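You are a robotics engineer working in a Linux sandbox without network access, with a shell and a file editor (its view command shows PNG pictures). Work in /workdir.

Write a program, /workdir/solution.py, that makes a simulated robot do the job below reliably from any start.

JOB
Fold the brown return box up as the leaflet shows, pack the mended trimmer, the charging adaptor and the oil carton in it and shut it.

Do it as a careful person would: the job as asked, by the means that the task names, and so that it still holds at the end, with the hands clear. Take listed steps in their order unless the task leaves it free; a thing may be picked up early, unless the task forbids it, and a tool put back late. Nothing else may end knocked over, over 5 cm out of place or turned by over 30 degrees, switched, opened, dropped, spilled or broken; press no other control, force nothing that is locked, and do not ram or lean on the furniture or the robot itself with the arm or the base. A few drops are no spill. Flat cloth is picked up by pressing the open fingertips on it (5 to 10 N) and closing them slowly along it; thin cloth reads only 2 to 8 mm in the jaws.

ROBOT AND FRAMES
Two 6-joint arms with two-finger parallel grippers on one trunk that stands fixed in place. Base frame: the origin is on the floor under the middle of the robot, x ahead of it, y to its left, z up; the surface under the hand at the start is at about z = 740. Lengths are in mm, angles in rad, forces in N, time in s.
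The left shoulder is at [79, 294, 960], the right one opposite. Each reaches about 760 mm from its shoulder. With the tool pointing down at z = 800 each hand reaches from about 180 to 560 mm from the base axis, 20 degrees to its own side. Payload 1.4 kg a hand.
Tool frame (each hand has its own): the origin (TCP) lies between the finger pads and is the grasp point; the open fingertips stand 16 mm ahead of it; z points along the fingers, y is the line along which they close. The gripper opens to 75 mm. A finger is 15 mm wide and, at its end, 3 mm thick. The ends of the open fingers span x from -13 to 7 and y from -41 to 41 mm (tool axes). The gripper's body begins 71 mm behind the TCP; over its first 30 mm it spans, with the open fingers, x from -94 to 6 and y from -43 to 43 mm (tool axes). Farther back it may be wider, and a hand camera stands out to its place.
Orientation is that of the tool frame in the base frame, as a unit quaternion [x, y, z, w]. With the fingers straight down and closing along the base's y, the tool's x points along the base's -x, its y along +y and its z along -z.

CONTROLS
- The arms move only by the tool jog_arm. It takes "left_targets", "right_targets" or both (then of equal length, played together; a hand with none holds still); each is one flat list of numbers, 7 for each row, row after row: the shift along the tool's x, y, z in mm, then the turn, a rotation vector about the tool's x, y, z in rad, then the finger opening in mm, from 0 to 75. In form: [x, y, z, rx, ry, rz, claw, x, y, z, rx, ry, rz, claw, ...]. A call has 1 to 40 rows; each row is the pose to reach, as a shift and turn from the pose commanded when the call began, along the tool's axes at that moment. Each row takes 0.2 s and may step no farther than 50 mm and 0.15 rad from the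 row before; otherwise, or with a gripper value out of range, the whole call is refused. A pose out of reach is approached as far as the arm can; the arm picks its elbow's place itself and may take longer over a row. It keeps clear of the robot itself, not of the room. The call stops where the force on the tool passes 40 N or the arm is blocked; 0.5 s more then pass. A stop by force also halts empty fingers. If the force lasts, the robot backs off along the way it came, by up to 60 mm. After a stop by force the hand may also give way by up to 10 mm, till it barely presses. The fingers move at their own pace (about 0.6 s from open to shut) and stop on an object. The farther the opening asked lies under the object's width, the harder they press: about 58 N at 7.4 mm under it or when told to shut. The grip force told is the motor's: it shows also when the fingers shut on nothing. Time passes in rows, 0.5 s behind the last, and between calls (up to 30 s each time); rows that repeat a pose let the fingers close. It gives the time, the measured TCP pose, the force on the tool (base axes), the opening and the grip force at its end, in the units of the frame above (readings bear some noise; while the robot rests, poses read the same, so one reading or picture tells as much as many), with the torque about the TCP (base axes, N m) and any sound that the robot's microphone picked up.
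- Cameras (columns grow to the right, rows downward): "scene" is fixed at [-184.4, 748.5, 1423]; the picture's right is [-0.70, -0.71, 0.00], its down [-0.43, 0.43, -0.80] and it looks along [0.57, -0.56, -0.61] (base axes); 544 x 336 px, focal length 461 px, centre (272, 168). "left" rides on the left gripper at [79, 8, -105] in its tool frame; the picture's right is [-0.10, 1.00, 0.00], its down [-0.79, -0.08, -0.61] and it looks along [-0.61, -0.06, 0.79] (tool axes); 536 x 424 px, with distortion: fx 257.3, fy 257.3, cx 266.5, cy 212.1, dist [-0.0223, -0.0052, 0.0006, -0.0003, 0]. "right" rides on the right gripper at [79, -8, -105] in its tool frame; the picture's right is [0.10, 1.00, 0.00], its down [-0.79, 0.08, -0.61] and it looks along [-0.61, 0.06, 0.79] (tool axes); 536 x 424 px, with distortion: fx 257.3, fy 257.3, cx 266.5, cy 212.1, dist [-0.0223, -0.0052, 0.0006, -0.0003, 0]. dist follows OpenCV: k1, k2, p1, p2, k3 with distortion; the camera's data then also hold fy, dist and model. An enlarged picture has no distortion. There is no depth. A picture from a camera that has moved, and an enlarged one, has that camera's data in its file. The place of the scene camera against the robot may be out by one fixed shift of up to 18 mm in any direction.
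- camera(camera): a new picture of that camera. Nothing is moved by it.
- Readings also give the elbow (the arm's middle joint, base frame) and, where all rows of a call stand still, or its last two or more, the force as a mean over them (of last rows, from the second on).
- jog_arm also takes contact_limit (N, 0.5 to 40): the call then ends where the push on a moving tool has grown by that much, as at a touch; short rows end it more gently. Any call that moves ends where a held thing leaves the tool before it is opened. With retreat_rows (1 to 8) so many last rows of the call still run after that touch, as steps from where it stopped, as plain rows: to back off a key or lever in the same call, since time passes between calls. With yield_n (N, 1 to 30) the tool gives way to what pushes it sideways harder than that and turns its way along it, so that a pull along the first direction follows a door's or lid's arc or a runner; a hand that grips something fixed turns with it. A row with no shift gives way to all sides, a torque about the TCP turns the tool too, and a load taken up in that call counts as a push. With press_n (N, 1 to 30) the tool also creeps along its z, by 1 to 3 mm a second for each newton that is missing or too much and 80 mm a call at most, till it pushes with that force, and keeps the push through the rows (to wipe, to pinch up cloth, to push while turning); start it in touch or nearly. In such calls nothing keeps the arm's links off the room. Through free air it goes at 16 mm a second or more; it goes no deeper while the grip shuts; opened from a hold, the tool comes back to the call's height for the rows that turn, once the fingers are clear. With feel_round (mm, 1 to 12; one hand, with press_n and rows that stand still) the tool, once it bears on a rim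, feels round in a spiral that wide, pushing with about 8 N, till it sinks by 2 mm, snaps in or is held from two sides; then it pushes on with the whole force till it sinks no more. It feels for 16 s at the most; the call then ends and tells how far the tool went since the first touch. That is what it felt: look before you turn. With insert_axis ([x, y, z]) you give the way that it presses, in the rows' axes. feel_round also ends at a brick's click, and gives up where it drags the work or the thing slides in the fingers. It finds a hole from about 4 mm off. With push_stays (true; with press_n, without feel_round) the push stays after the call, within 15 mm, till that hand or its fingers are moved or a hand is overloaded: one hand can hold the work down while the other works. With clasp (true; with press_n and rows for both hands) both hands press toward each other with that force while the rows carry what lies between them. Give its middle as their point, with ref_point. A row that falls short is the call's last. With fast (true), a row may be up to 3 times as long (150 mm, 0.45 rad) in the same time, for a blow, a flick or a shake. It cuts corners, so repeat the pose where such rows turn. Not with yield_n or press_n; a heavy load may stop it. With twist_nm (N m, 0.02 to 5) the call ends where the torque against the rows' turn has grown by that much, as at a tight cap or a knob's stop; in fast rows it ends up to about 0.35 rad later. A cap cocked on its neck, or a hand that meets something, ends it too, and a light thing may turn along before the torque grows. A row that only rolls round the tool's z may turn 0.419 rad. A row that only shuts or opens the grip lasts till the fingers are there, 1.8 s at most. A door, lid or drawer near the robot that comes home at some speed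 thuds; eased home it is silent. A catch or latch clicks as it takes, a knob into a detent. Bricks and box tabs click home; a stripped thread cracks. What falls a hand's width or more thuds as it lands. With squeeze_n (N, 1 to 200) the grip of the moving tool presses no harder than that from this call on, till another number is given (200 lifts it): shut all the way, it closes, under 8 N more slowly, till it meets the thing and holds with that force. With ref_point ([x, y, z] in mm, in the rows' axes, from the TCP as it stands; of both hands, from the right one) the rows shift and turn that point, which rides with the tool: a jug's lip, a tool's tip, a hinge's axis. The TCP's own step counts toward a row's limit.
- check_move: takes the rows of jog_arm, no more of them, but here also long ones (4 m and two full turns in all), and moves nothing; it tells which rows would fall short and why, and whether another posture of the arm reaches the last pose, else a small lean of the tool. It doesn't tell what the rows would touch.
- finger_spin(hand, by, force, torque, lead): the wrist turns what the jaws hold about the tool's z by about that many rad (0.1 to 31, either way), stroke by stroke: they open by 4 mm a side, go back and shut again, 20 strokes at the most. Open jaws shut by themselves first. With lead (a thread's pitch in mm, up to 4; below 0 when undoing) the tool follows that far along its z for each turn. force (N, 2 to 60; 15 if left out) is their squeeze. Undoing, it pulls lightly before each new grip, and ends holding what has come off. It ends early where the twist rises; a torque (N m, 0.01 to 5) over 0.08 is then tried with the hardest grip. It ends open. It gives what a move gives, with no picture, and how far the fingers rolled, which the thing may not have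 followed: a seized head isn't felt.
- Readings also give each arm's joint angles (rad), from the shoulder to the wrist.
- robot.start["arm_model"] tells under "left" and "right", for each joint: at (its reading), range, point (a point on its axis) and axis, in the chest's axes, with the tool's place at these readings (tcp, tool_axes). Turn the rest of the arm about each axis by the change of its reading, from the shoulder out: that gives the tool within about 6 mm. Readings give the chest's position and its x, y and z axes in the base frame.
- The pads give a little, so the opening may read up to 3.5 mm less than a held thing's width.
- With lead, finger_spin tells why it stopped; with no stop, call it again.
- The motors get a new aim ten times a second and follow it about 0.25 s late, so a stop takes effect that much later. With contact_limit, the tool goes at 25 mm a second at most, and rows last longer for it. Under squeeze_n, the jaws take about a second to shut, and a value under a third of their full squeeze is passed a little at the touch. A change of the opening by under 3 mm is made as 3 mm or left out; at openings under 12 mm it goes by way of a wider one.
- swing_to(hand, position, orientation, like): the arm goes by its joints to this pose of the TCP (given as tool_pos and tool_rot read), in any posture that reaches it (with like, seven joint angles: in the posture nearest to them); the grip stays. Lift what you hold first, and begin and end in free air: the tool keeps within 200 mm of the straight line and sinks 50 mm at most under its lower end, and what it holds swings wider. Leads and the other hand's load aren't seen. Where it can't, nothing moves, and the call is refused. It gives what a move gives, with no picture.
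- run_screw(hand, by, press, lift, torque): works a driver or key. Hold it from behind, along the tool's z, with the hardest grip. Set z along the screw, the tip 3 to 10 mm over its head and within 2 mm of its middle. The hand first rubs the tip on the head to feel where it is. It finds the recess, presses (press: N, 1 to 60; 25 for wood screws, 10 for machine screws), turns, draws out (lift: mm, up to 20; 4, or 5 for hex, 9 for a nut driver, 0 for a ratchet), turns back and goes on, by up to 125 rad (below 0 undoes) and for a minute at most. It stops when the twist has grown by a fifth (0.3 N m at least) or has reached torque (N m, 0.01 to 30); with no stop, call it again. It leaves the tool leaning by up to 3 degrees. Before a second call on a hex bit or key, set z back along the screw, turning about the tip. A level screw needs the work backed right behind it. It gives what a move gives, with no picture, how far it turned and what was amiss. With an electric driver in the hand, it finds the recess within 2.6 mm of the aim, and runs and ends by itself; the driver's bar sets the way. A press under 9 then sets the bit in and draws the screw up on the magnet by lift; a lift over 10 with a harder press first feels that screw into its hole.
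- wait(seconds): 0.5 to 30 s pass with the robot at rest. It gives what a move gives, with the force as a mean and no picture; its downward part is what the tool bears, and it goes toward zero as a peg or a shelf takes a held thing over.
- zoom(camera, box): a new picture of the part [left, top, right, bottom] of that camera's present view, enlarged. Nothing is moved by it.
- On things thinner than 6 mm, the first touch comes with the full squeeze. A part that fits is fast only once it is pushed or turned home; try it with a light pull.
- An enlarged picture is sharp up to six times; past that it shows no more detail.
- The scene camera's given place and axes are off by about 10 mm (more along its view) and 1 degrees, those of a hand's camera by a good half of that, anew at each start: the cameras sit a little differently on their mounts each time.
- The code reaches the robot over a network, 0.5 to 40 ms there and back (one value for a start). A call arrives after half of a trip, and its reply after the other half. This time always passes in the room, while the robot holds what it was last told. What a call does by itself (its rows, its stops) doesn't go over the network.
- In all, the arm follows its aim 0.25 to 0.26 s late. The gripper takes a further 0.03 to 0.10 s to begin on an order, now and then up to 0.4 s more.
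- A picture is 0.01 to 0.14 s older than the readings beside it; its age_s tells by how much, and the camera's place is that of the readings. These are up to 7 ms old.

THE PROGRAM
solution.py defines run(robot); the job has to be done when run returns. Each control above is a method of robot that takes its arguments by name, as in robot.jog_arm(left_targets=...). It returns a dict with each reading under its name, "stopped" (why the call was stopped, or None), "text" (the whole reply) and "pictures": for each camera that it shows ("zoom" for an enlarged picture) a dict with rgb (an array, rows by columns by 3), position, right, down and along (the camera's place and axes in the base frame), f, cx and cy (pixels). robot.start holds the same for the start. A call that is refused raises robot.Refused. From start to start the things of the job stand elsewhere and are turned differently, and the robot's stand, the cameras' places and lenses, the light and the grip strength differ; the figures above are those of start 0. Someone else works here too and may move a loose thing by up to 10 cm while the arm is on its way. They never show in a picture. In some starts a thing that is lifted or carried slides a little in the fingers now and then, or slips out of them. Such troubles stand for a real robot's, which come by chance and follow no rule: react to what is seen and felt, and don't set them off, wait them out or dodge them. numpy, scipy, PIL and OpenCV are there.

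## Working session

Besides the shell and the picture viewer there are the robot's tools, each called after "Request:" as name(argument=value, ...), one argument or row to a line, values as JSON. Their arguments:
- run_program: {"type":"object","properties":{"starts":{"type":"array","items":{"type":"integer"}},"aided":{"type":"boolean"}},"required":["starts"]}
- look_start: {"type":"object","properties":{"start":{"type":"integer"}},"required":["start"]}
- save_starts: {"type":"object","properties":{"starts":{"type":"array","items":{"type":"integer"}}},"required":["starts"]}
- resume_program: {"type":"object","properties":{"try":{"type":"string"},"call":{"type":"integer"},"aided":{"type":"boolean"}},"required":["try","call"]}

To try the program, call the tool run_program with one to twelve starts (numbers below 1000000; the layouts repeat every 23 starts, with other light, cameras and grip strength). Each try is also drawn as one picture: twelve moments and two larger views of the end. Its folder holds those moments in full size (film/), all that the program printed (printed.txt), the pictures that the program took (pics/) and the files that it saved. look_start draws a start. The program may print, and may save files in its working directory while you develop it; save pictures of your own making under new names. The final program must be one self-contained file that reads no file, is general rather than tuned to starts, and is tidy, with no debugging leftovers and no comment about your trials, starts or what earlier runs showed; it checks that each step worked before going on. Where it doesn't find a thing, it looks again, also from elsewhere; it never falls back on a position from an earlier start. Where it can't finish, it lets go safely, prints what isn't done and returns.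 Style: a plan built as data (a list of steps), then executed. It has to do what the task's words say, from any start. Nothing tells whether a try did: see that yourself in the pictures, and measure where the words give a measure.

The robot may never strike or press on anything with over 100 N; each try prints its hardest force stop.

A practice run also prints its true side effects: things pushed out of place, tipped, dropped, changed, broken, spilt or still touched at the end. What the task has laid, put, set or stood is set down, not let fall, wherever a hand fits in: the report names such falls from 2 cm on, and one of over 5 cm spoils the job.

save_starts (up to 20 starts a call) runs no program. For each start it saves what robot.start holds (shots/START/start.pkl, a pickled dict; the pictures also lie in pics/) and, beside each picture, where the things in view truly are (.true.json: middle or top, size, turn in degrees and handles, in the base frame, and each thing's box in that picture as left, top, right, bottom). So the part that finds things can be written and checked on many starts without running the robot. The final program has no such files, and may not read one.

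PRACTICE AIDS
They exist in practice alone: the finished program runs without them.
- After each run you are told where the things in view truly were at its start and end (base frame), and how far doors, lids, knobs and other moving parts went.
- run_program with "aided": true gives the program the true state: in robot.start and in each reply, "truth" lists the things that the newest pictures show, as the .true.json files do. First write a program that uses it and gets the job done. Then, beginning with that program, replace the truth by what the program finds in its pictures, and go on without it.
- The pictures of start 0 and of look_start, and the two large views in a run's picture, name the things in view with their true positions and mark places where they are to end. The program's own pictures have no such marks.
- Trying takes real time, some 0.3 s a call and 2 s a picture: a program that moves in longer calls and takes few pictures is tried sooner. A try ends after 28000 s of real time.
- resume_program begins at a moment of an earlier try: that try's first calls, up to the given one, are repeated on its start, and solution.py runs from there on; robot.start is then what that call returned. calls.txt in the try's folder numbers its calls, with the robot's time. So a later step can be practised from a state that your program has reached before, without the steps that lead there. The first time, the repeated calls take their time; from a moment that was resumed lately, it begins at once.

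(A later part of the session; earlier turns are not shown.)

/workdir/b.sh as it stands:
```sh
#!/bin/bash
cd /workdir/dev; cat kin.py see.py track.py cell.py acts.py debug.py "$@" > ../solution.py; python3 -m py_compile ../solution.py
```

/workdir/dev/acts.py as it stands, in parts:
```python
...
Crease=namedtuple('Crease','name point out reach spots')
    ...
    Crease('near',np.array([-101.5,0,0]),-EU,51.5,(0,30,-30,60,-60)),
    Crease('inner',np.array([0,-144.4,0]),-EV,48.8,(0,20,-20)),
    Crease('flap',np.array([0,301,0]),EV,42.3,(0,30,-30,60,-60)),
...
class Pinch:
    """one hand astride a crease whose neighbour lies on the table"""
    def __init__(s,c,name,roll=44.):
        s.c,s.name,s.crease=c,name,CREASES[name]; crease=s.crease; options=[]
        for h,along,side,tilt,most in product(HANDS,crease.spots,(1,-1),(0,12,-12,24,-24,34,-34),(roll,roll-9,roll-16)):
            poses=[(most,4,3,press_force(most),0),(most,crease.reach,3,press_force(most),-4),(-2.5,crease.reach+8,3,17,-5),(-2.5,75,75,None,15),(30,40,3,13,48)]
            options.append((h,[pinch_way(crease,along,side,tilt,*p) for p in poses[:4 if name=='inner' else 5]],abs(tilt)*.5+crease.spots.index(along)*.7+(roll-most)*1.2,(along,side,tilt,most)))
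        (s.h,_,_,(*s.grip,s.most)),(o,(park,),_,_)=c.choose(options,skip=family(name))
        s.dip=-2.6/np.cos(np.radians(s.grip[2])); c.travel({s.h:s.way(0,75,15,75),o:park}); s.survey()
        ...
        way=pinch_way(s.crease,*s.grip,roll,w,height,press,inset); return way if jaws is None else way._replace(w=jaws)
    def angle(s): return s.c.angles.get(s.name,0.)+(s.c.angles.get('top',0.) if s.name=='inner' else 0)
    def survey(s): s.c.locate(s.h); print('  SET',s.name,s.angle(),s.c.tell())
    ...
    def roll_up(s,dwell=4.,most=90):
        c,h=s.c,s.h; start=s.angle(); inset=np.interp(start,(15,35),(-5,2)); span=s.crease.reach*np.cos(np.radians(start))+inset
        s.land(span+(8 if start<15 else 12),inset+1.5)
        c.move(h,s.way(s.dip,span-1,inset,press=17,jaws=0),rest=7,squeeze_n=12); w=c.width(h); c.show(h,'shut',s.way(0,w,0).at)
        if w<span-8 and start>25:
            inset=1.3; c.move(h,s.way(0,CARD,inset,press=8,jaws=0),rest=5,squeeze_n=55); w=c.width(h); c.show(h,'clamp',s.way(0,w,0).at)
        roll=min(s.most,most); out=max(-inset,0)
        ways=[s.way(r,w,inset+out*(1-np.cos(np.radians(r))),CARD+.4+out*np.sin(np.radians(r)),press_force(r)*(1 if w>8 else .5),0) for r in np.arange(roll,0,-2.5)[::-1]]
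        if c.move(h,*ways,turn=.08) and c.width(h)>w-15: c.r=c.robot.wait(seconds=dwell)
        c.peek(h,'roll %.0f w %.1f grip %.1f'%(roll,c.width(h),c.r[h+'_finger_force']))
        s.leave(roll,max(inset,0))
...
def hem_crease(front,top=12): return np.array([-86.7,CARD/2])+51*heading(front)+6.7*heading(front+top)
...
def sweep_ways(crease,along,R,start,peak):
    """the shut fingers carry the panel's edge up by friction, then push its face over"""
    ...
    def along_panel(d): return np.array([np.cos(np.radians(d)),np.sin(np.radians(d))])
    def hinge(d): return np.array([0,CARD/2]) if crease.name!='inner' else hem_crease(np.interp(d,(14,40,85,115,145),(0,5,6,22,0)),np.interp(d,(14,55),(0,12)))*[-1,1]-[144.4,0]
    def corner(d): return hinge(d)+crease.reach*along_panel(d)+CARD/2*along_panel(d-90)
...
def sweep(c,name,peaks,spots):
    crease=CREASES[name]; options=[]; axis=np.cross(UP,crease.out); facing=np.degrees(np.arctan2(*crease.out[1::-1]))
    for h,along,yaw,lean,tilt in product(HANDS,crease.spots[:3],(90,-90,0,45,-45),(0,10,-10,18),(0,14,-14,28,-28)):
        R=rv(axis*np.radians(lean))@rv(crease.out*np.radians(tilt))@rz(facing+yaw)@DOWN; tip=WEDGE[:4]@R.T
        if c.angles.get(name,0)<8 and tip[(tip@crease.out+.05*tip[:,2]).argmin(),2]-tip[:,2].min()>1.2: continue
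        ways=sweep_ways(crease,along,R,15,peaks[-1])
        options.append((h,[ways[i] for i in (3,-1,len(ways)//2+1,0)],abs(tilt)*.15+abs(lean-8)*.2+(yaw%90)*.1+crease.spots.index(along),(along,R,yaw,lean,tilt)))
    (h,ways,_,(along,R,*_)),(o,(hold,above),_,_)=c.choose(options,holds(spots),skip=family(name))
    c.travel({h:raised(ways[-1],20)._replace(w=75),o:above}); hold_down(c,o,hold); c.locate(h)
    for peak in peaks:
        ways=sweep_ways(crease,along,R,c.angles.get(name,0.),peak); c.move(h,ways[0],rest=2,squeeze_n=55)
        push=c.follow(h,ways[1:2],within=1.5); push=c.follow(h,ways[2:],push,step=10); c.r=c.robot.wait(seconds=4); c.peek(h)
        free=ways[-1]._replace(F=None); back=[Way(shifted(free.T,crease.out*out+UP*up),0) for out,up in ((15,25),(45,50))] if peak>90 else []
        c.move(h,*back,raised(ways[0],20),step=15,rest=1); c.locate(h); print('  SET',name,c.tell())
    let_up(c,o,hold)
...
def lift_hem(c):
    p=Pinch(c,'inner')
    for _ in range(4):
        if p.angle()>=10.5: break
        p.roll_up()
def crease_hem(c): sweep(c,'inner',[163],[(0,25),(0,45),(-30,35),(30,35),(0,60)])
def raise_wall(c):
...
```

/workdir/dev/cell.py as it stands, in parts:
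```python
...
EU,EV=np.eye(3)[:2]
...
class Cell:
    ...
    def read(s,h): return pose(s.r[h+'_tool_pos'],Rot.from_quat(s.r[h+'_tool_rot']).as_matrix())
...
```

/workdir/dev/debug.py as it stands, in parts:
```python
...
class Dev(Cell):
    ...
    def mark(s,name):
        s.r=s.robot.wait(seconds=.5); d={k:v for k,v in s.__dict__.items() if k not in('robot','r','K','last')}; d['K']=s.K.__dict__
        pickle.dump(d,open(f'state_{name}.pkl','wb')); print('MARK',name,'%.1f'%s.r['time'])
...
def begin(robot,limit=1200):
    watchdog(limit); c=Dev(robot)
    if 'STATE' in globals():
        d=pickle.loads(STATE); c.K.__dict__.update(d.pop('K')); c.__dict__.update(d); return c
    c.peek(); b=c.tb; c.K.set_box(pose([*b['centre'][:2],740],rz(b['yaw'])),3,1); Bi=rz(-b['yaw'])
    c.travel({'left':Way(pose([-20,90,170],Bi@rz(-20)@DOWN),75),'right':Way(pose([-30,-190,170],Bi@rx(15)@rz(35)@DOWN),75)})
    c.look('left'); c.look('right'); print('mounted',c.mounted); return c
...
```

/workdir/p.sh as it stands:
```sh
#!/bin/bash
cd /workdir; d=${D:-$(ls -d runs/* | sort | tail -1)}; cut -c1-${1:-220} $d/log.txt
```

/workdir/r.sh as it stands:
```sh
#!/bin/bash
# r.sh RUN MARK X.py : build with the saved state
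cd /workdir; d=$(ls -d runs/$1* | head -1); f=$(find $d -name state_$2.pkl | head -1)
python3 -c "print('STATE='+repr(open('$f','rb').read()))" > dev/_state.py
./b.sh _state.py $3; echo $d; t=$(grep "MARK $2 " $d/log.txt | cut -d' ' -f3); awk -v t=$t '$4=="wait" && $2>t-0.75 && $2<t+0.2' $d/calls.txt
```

Request:
resume_program(
  try="040_start13",
  call=545,
  aided=true,
)

```text
start 13: the program ran to its end; ended at 788 s after 53 calls; force stops 1, the hardest at 40 N; side effects: none; picture: runs/041_start13/film.png
truly, at the start (base frame, mm): brown return box middle [415.0, 76.0, 741.0], turned -4.0 degrees; mended trimmer middle [373.0, -177.0, 752.0], turned -173.0 degrees; brown return box inside top [415.0, 77.0, 743.0], turned -4.0 degrees; charging adaptor middle [474.0, -297.0, 752.0], turned 2.0 degrees; oil carton middle [589.0, -210.0, 752.0], turned 174.0 degrees; brown return box left side middle [288.0, 85.0, 741.0], turned to 0.0 degrees (shut 90.0, open 0.0); brown return box left back ear middle [296.0, 196.0, 741.0], turned to 0.0 degrees (shut 90.0, open 0.0); brown return box left front ear middle [280.0, -28.0, 741.0], turned to -0.0 degrees (shut 90.0, open 0.0); brown return box back wall middle [423.0, 188.0, 741.0], turned to -0.0 degrees (shut 90.0, open 0.0); brown return box front wall middle [407.0, -36.0, 741.0], turned to -0.0 degrees (shut 90.0, open 0.0); brown return box wall top middle [405.0, -65.0, 741.0], turned to -0.0 degrees (shut 90.0, open 0.0); brown return box inner wall middle [403.0, -93.0, 741.0], turned to -0.0 degrees (shut 90.0, open 0.0); brown return box right side middle [542.0, 67.0, 741.0], turned to 0.0 degrees (shut 90.0, open 0.0); brown return box left lid wing middle [314.0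, 306.0, 741.0], turned to 0.0 degrees (shut 90.0, open 0.0); brown return box lid middle [430.0, 294.0, 741.0], turned to 0.0 degrees (shut 90.0, open 0.0); brown return box right back ear middle [549.0, 178.0, 741.0], turned to 0.0 degrees (shut 90.0, open 0.0)
truly, at the end (base frame, mm): brown return box middle [403.0, 116.0, 741.0], turned -2.0 degrees; mended trimmer middle [373.0, -177.0, 752.0], turned -173.0 degrees; brown return box inside top [403.0, 117.0, 743.0], turned -2.0 degrees; charging adaptor middle [474.0, -297.0, 752.0], turned 2.0 degrees; oil carton middle [589.0, -210.0, 752.0], turned 174.0 degrees; brown return box inner wall middle [399.0, 20.0, 797.0], turned to 80.5 degrees (shut 90.0, open 0.0); brown return box wall top middle [398.0, -3.0, 785.0], turned to 27.6 degrees (shut 90.0, open 0.0); brown return box back wall middle [407.0, 228.0, 741.0], turned to -0.0 degrees (shut 90.0, open 0.0); brown return box front wall middle [399.0, 13.0, 762.0], turned to 52.1 degrees (shut 90.0, open 0.0); brown return box left front ear middle [322.0, 33.0, 772.0], turned to 85.0 degrees (shut 90.0, open 0.0); brown return box left back ear middle [328.0, 205.0, 772.0], turned to 83.0 degrees (shut 90.0, open 0.0); brown return box right back ear middle [483.0, 199.0, 771.0], turned to 83.5 degrees (shut 90.0, open 0.0); brown return box right front ear middle [476.0, 28.0, 771.0], turned to 86.5 degrees (shut 90.0, open 0.0); brown return box lid middle [411.0, 335.0, 741.0], turned to -0.0 degrees (shut 90.0, open 0.0); brown return box left side middle [297.0, 120.0, 767.0], turned to 80.0 degrees (shut 90.0, open 0.0); brown return box right side middle [508.0, 112.0, 767.0], turned to 81.4 degrees (shut 90.0, open 0.0)
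truly, parts that move: brown return box left side turns from 90 (shut) to 0 (open) degrees: 0 at the start, 0 to 87.7 on the way, 80 at the end; brown return box left back ear turns from 90 (shut) to 0 (open) degrees: 0 at the start, 0 to 84.5 on the way, 83 at the end; brown return box left front ear turns from 90 (shut) to 0 (open) degrees: -0 at the start, -0 to 102.1 on the way, 85 at the end; brown return box back wall turns from 90 (shut) to 0 (open) degrees: -0 at the start, -0 to 0.1 on the way, -0 at the end; brown return box front wall turns from 90 (shut) to 0 (open) degrees: -0 at the start, -0 to 90.9 on the way, 52.1 at the end; brown return box wall top turns from 90 (shut) to 0 (open) degrees: -0 at the start, -0 to 55.6 on the way, 27.6 at the end; brown return box inner wall turns from 90 (shut) to 0 (open) degrees: -0 at the start, -0 to 127.4 on the way, 80.5 at the end; brown return box right side turns from 90 (shut) to 0 (open) degrees: 0 at the start, 0 to 87.7 on the way, 81.4 at the end
```

```bash
cd /workdir; ./p.sh 150
```

```text
  plan right [-20, -1, -1] | ((0, 120), 90, -20) spare 17 1.7s
   > [  19. -121.   56.] lag [0. 2. 2.] push [-0.  0.  1.] w 74 ffe=85
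   > [  19. -113.   56.] lag [0. 2. 1.] push [-1.  1.  1.] w 74 
   > [  19. -103.   62.] lag [1. 3. 0.] push [-0.  2.  0.] w 74 inner=84 front=60 nfe=86
   > [ 19. -92.  65.] lag [ 1.  1. -1.] push [-0.  3. -0.] w 74 inner=81 front=72 nfe=93 ffe=90 near=82
   > [ 19. -80.  66.] lag [ 0. -0. -2.] push [ 1.  3. -2.] w 74 inner=78 front=85 nfe=101
    down 4 r tip [ 19. -79.  60.] F [-0. -3.  5.] w 74.5 g 0
  PEEK  t767 
  PEEK  t767 
    down 10 r tip [ 18. -79.  55.] F [-0. -3.  9.] w 74.3 g 0
  PEEK  t770 top=28 front=87 nfe=89
  PEEK  t770 
    down 12 r tip [ 19. -75.  54.] F [-1. -1. 12.] w 74.4 g 0
  PEEK  t773 top=30 front=91 nfe=94 ffe=94
  PEEK  t773 
    down 18 r tip [ 19. -75.  53.] F [ 1.  0. 17.] w 74.3 g 0
  PEEK  t776 top=31
  PEEK  t776 
    down 24 r tip [ 18. -75.  51.] F [-1. -1. 22.] w 74.3 g 0
  PEEK  t778 top=34
  PEEK  t778 
    down 30 r tip [ 17. -77.  48.] F [-1. -0. 28.] w 74.2 g 0
  PEEK  t781 top=37
  PEEK  t781 
  STOP t783 stopped in row 6 (right hand): the arm was blocked (hand on something outside); the commanded pose is now the measured one []
    down 35 r tip [ 22. -84.  58.] F [0. 1. 2.] w 74.5 g 0
  PEEK  t783 box 403,114,1 y-2 t0 inner=80 top=28 front=63 nfe=86 ffe=87
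  PEEK  t783 
  PEEK  t786 box 403,116,1 y-2 t0 front=52 near=80 far=81
  PEEK  t786 
MARK rim 787.6
```

```bash
cd /workdir; python3 - <<'E'
s=open('dev/acts.py').read()
s=s.replace("Crease('inner',np.array([0,-144.4,0]),-EV,48.8,(0,20,-20)),","Crease('top',np.array([0,-137.7,0]),-EV,55.5,(0,20,-20)),")
s=s.replace("poses[:4 if name=='inner' else 5]","poses[:4 if name=='top' else 5]")
s=s.replace("+(s.c.angles.get('top',0.) if s.name=='inner' else 0)","+(s.c.angles.get('inner',0.) if s.name=='top' else 0)")
s=s.replace("inset=np.interp(start,(15,35),(-5,2));","inset=1. if s.name=='top' else np.interp(start,(15,35),(-5,2));")
s=s.replace("if crease.name!='inner' else hem_crease(np.interp(d,(14,40,85,115,145),(0,5,6,22,0)),np.interp(d,(14,55),(0,12)))*[-1,1]-[144.4,0]",
 "+(0 if crease.name!='top' else 51*along_panel(np.interp(d,(14,40,85,115,145),(0,6,8,8,0)))-[51,0])")
s=s.replace("p=Pinch(c,'inner')","p=Pinch(c,'top')").replace("sweep(c,'inner',[163]","sweep(c,'top',[155]")
s=s.replace("ways=sweep_ways(crease,along,R,c.angles.get(name,0.),peak)","ways=sweep_ways(crease,along,R,c.angles.get(name,0.)+(c.angles.get('inner',0) if name=='top' else 0),peak)")
open('dev/acts.py','w').write(s)
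E
grep -n "def hinge" dev/acts.py
cat > dev/e21.py <<'E'
def run(robot):
    c=begin(robot); lift_hem(c); c.mark('lifted'); crease_hem(c); c.mark('hem')
E
./r.sh 036 ears e21.py; timeout 300 python3 dry.py 13 401 113 -1 | cut -c1-100 | head -26
```

```text
147:    def hinge(d): return np.array([0,CARD/2]) +(0 if crease.name!='top' else 51*along_panel(np.interp(d,(14,40,85,115,145),(0,6,8,8,0)))-[51,0])
runs/036_start13
337 541.1 s wait
  plan left [-20, -1, 12, 44.0] | None spare 3 0.5s
  SET top 0.2 box 401,113,1 y-1 t0 
  SET top 33.2 
MARK lifted 0.0
  plan right [0, 90, 18, 14] | ((0, 25), 0, 20) spare 24 1.6s
   > [   0. -197.   29.] lag [ 0.  0. -0.] push [0. 0. 0.] w 0 
   > [   0. -197.   22.] lag [ 0.  0. -0.] push [0. 0. 0.] w 0 
   > [   0. -190.   22.] lag [ 0. -1.  0.] push [ 0. -2.  1.] w 0 
   > [   0. -183.   32.] lag [-1. -1. -1.] push [ 0. -2.  1.] w 0 
   > [   0. -174.   40.] lag [-1.  1. -1.] push [-0. -2.  1.] w 0 
   > [   0. -163.   46.] lag [-2.  1. -2.] push [-0. -2.  1.] w 0 
   > [   0. -152.   50.] lag [-2. -1. -3.] push [-0. -2.  0.] w 0 
   > [   0. -141.   49.] lag [ 0. -1. -0.] push [-0. -2.  0.] w 0 
   > [   0. -132.   48.] lag [ 1. -0.  1.] push [-0. -2.  0.] w 0 
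   > [   0. -124.   44.] lag [2. 1. 2.] push [ 0. -2.  1.] w 0 
   > [   0. -117.   36.] lag [0. 1. 1.] push [ 0. -2.  1.] w 0 
   > [   0. -110.   27.] lag [0. 1. 1.] push [ 0. -2.  2.] w 0 
   > [   0. -105.   19.] lag [0. 1. 1.] push [ 0. -1.  2.] w 0 
  SET top 
MARK hem 0.0
dry ok 32
```

Request:
resume_program(
  try="036_start13",
  call=337,
  aided=true,
)

```text
start 13: the program ran to its end; ended at 649 s after 93 calls; force stops 0; side effects: none; picture: runs/042_start13/film.png
truly, at the start (base frame, mm): brown return box middle [415.0, 76.0, 741.0], turned -4.0 degrees; mended trimmer middle [373.0, -177.0, 752.0], turned -173.0 degrees; brown return box inside top [415.0, 77.0, 743.0], turned -4.0 degrees; charging adaptor middle [474.0, -297.0, 752.0], turned 2.0 degrees; oil carton middle [589.0, -210.0, 752.0], turned 174.0 degrees; brown return box left side middle [288.0, 85.0, 741.0], turned to 0.0 degrees (shut 90.0, open 0.0); brown return box left back ear middle [296.0, 196.0, 741.0], turned to 0.0 degrees (shut 90.0, open 0.0); brown return box left front ear middle [280.0, -28.0, 741.0], turned to -0.0 degrees (shut 90.0, open 0.0); brown return box back wall middle [423.0, 188.0, 741.0], turned to -0.0 degrees (shut 90.0, open 0.0); brown return box front wall middle [407.0, -36.0, 741.0], turned to -0.0 degrees (shut 90.0, open 0.0); brown return box wall top middle [405.0, -65.0, 741.0], turned to -0.0 degrees (shut 90.0, open 0.0); brown return box inner wall middle [403.0, -93.0, 741.0], turned to -0.0 degrees (shut 90.0, open 0.0); brown return box right side middle [542.0, 67.0, 741.0], turned to 0.0 degrees (shut 90.0, open 0.0); brown return box left lid wing middle [314.0, 306.0, 741.0], turned to 0.0 degrees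 (shut 90.0, open 0.0); brown return box lid middle [430.0, 294.0, 741.0], turned to 0.0 degrees (shut 90.0, open 0.0); brown return box right back ear middle [549.0, 178.0, 741.0], turned to 0.0 degrees (shut 90.0, open 0.0)
truly, at the end (base frame, mm): brown return box middle [397.0, 169.0, 741.0], turned -3.0 degrees; mended trimmer middle [373.0, -177.0, 752.0], turned -173.0 degrees; brown return box inside top [397.0, 171.0, 743.0], turned -3.0 degrees; charging adaptor middle [474.0, -297.0, 752.0], turned 2.0 degrees; oil carton middle [589.0, -210.0, 752.0], turned 174.0 degrees; brown return box inner wall middle [389.0, 24.0, 768.0], turned to 85.8 degrees (shut 90.0, open 0.0); brown return box wall top middle [389.0, 28.0, 743.0], turned to 1.3 degrees (shut 90.0, open 0.0); brown return box left back ear middle [324.0, 260.0, 772.0], turned to 84.0 degrees (shut 90.0, open 0.0); brown return box right back ear middle [480.0, 251.0, 772.0], turned to 83.4 degrees (shut 90.0, open 0.0); brown return box back wall middle [403.0, 281.0, 742.0], turned to 0.0 degrees (shut 90.0, open 0.0); brown return box front wall middle [391.0, 57.0, 742.0], turned to 1.1 degrees (shut 90.0, open 0.0); brown return box left side middle [291.0, 175.0, 767.0], turned to 79.7 degrees (shut 90.0, open 0.0); brown return box right side middle [503.0, 163.0, 767.0], turned to 79.8 degrees (shut 90.0, open 0.0); brown return box left front ear middle [315.0, 87.0, 772.0], turned to 84.3 degrees (shut 90.0, open 0.0); brown return box right front ear middle [469.0, 80.0, 772.0], turned to 85.8 degrees (shut 90.0, open 0.0); brown return box lid middle [409.0, 388.0, 742.0], turned to -0.0 degrees (shut 90.0, open 0.0)
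truly, parts that move: brown return box left side turns from 90 (shut) to 0 (open) degrees: 0 at the start, 0 to 80 on the way, 79.7 at the end; brown return box left back ear turns from 90 (shut) to 0 (open) degrees: 0 at the start, 0 to 84.7 on the way, 84 at the end; brown return box left front ear turns from 90 (shut) to 0 (open) degrees: -0 at the start, -0 to 85 on the way, 84.3 at the end; brown return box back wall turns from 90 (shut) to 0 (open) degrees: -0 at the start, -0 to 0.1 on the way, 0 at the end; brown return box front wall turns from 90 (shut) to 0 (open) degrees: -0 at the start, -0.1 to 10.5 on the way, 1.1 at the end; brown return box wall top turns from 90 (shut) to 0 (open) degrees: -0 at the start, -0.7 to 12.6 on the way, 1.3 at the end; brown return box inner wall turns from 90 (shut) to 0 (open) degrees: -0 at the start, -0.5 to 148.3 on the way, 85.8 at the end; brown return box right side turns from 90 (shut) to 0 (open) degrees: 0 at the start, 0 to 79.8 on the way, 79.8 at the end
```

```bash
cd /workdir; ./p.sh 150
```

```text
  plan left [-20, -1, 12, 44.0] | None spare 3 0.6s
  SET top 0.2 box 401,113,2 y-1 t0 nfe=85 ffe=86 near=80 far=80 nbe=85 fbe=84
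    shut l tip [ -25. -137.   -1.] F [ 2. -3. 15.] w 56.5 g 8
  PEEK roll 44 w 24.5 grip 0.0 t558 box 398,119,2 y-2 t0 inner=4
  look l BAD 44 110 est [399.7 108.2  -0.9] | box 399,135,2 y-2 t0 
  SET top 3.3 
    shut l tip [ -25. -137.   -0.] F [-0. -1. 15.] w 57.4 g 9
  PEEK roll 44 w 29.4 grip 0.0 t574 box 397,141,2 y-2 t0 inner=10
  look l BAD 37 112 est [397.7 131.4  -1.8] | box 398,152,2 y-2 t0 
  SET top 9.4 
    shut l tip [ -26. -137.   -0.] F [ 1. -2. 14.] w 56.8 g 8
  PEEK roll 44 w 41.2 grip 8.1 t596 box 397,158,1 y-3 t0 inner=48 top=10
  look l BAD 35 114 est [396.9 148.1  -2.2] | box 397,168,2 y-3 t0 inner=23 top=-0
  SET top 23.299999999999997 
MARK lifted 601.0
  plan right [-20, 90, 10, 0] | ((0, 45), 0, 20) spare 18 1.4s
   > [ -20. -202.   18.] lag [ 0.  0. -0.] push [-0.  1. -2.] w 0 box 397,168,1 y-3 t0 
   > [ -20. -202.   11.] lag [-1. -0.  1.] push [-0.  1. -2.] w 0 
   > [ -20. -195.   11.] lag [-1. -3.  1.] push [-0. -1. -0.] w 0 box 397,169,1 y-3 t0 
   > [ -20. -189.   24.] lag [-1. -2. -0.] push [-1. -2.  3.] w 0 inner=28 top=3 front=4
   > [ -20. -182.   34.] lag [-1.  2. -0.] push [-1. -2.  3.] w 0 inner=31 front=7
   > [ -20. -173.   41.] lag [-0.  2. -2.] push [-1.  0.  0.] w 0 inner=38 top=7 front=9
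   > [ -20. -162.   47.] lag [ 0.  3. -1.] push [-1.  2. -2.] w 0 inner=48 top=11
   > [ -20. -151.   50.] lag [ 0. -0. -2.] push [-1.  3. -3.] w 0 inner=64 top=13 front=7
   > [ -20. -141.   50.] lag [ 1. -2.  0.] push [-1.  2. -3.] w 0 inner=81
   > [ -20. -132.   48.] lag [ 2. -2.  1.] push [-1.  2. -2.] w 0 inner=93
   > [ -20. -124.   44.] lag [ 1. -2.  2.] push [-0.  1. -0.] w 0 inner=109 top=11
   > [ -20. -117.   36.] lag [1. 1. 1.] push [-0.  1. -1.] w 0 inner=120 front=4
   > [ -20. -110.   27.] lag [1. 1. 1.] push [-0.  1. -1.] w 0 inner=136 front=2
   > [ -20. -106.   19.] lag [2. 3. 1.] push [-0.  1. -1.] w 0 inner=147 front=-0
  PEEK  t642 top=9
  SET top inner=86 top=1
MARK hem 648.7
```

```bash
cd /workdir; cat > dev/e22.py <<'E'
def run(robot):
    c=begin(robot)
    sweep(c,'far',[38,165],[(u,v) for u in (-50,-75,-25) for v in (0,35,-35)]); c.mark('far')
    sweep(c,'near',[38,165],[(u,v) for u in (30,0,50) for v in (0,35,-35,60,-60)]); c.mark('sides')
E
./b.sh e22.py; timeout 300 python3 dry.py 13 | cut -c1-100 | head -50
```

```text
mounted set()
  plan left [30, 90, -10, 0] | ((-75, 0), 60, 36) spare 14 0.6s
   > [164.  30.   7.] lag [ 0. -0.  0.] push [0. 0. 0.] w 0 box 415,76,1 y-4 t0 
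   > [164.  30.   0.] lag [ 0. -0.  1.] push [ 0. -0.  2.] w 0 
   > [153.  30.   0.] lag [ 2. -1. -2.] push [5. 0. 2.] w 0 
   > [152.  30.  11.] lag [-0.  0. -1.] push [5. 0. 1.] w 0 
   > [149.  30.  22.] lag [ 2. -1.  2.] push [5. 0. 1.] w 0 
   > [143.  30.  32.] lag [ 0. -0.  1.] push [ 5. -0.  2.] w 0 
  SET far 
   > [164.  30.   7.] lag [-0. -0.  0.] push [0. 0. 0.] w 0 
   > [164.  30.   0.] lag [ 0. -0.  1.] push [ 0. -0.  2.] w 0 
   > [153.  30.   0.] lag [ 2. -1. -2.] push [5. 0. 2.] w 0 
   > [152.  30.  11.] lag [-0.  0. -1.] push [5. 0. 1.] w 0 
   > [149.  30.  22.] lag [ 2. -1.  2.] push [5. 0. 1.] w 0 
   > [143.  30.  32.] lag [ 0. -0.  1.] push [ 5. -0.  2.] w 0 
   > [135.  30.  40.] lag [-0. -0.  1.] push [ 5. -0.  3.] w 0 
   > [126.  30.  47.] lag [-1. -0.  1.] push [ 4. -0.  3.] w 0 
   > [115.  30.  51.] lag [-1. -0.  1.] push [ 4. -0.  4.] w 0 
   > [104.  30.  53.] lag [-1. -0.  0.] push [ 3. -0.  5.] w 0 
   > [93. 30. 52.] lag [-1. -0.  0.] push [ 2. -0.  5.] w 0 
   > [82. 30. 49.] lag [-1. -0. -0.] push [ 1. -0.  6.] w 0 
   > [72. 30. 43.] lag [-1. -0. -0.] push [-0.  0.  6.] w 0 
   > [63. 30. 36.] lag [-1. -0. -1.] push [-2.  0.  6.] w 0 
   > [57. 30. 26.] lag [-1.  0. -1.] push [-3.  0.  5.] w 0 
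   > [52. 30. 16.] lag [-1.  0. -1.] push [-4.  0.  4.] w 0 
  SET far 
MARK far 0.0
  plan left [30, -90, 0, 28] | ((30, -35), -60, -20) spare 18 1.4s
   > [-162.   30.    7.] lag [-0.  0.  0.] push [0. 0. 0.] w 0 
   > [-162.   30.    0.] lag [ 0. -1.  1.] push [ 0. -0.  1.] w 0 
   > [-153.   30.    0.] lag [ 1. -1. -0.] push [-5.  1.  3.] w 0 
   > [-152.   30.   11.] lag [-1.  1. -3.] push [-5.  1.  2.] w 0 
   > [-149.   30.   22.] lag [ 0. -1.  0.] push [-5.  1.  2.] w 0 
   > [-143.   30.   32.] lag [ 1. -1.  1.] push [-5.  0.  2.] w 0 
  SET near 
   > [-162.   30.    7.] lag [-0.  0.  0.] push [0. 0. 0.] w 0 
   > [-162.   30.    0.] lag [ 0. -1.  1.] push [ 0. -0.  1.] w 0 
   > [-153.   30.    0.] lag [ 1. -1. -0.] push [-5.  1.  3.] w 0 
   > [-152.   30.   11.] lag [-1.  1. -3.] push [-5.  1.  2.] w 0 
   > [-149.   30.   22.] lag [ 0. -1.  0.] push [-5.  1.  2.] w 0 
   > [-143.   30.   32.] lag [ 1. -1.  1.] push [-5.  0.  2.] w 0 
   > [-135.   30.   40.] lag [ 1. -0.  1.] push [-5.  0.  3.] w 0 
   > [-126.   30.   47.] lag [ 1. -0.  1.] push [-4. -0.  3.] w 0 
   > [-115.   30.   51.] lag [ 1. -0.  1.] push [-3. -0.  4.] w 0 
   > [-104.   30.   53.] lag [ 1. -0.  1.] push [-3. -0.  5.] w 0 
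   > [-93.  30.  52.] lag [ 1. -0.  0.] push [-2.  0.  5.] w 0 
   > [-82.  30.  49.] lag [ 1. -0.  0.] push [-1.  0.  6.] w 0 
   > [-72.  30.  43.] lag [ 1. -0.  0.] push [0. 0. 6.] w 0 
   > [-63.  30.  36.] lag [ 1. -0.  0.] push [2. 0. 6.] w 0 
   > [-57.  30.  26.] lag [ 1.  0. -0.] push [3. 0. 5.] w 0 
```

```bash
cd /workdir; ls; ls dev; wc -l dev/*.py; cat b.sh r.sh p.sh
```

```text
__pycache__
b.sh
dev
dry.py
dv.py
fmap.py
p.sh
pics
r.sh
runs
shots
solution.py
start0
t1.py
t2.py
t3.py
t4.py
t5.py
t6.py
t7.py
t8.py
t9.py
tmp
tools.py
v.sh
vt.py
_state.py
acts.py
base0.py
cell.py
debug.py
e1.py
e10.py
e11.py
e12.py
e13.py
e14.py
e15.py
e16.py
e17.py
e18.py
e19.py
e2.py
e20.py
e21.py
e22.py
e3.py
e4.py
e5.py
e6.py
e7.py
e8.py
e9.py
fitcol.py
kin.py
prim.py
rig.py
rig2.py
see.py
track.py
     1 dev/_state.py
   223 dev/acts.py
    41 dev/base0.py
   176 dev/cell.py
    70 dev/debug.py
    16 dev/e1.py
    25 dev/e10.py
    31 dev/e11.py
    26 dev/e12.py
    18 dev/e13.py
     5 dev/e14.py
    23 dev/e15.py
     4 dev/e16.py
     2 dev/e17.py
     2 dev/e18.py
     2 dev/e19.py
    31 dev/e2.py
     2 dev/e20.py
     2 dev/e21.py
     4 dev/e22.py
    28 dev/e3.py
    24 dev/e4.py
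    34 dev/e5.py
    15 dev/e6.py
    26 dev/e7.py
    18 dev/e8.py
    19 dev/e9.py
    67 dev/fitcol.py
    85 dev/kin.py
    27 dev/prim.py
    81 dev/rig.py
    79 dev/rig2.py
   216 dev/see.py
    39 dev/track.py
  1462 total
#!/bin/bash
cd /workdir/dev; cat kin.py see.py track.py cell.py acts.py debug.py "$@" > ../solution.py; python3 -m py_compile ../solution.py
#!/bin/bash
# r.sh RUN MARK X.py : build with the saved state
cd /workdir; d=$(ls -d runs/$1* | head -1); f=$(find $d -name state_$2.pkl | head -1)
python3 -c "print('STATE='+repr(open('$f','rb').read()))" > dev/_state.py
./b.sh _state.py $3; echo $d; t=$(grep "MARK $2 " $d/log.txt | cut -d' ' -f3); awk -v t=$t '$4=="wait" && $2>t-0.75 && $2<t+0.2' $d/calls.txt
#!/bin/bash
cd /workdir; d=${D:-$(ls -d runs/* | sort | tail -1)}; cut -c1-${1:-220} $d/log.txt
```

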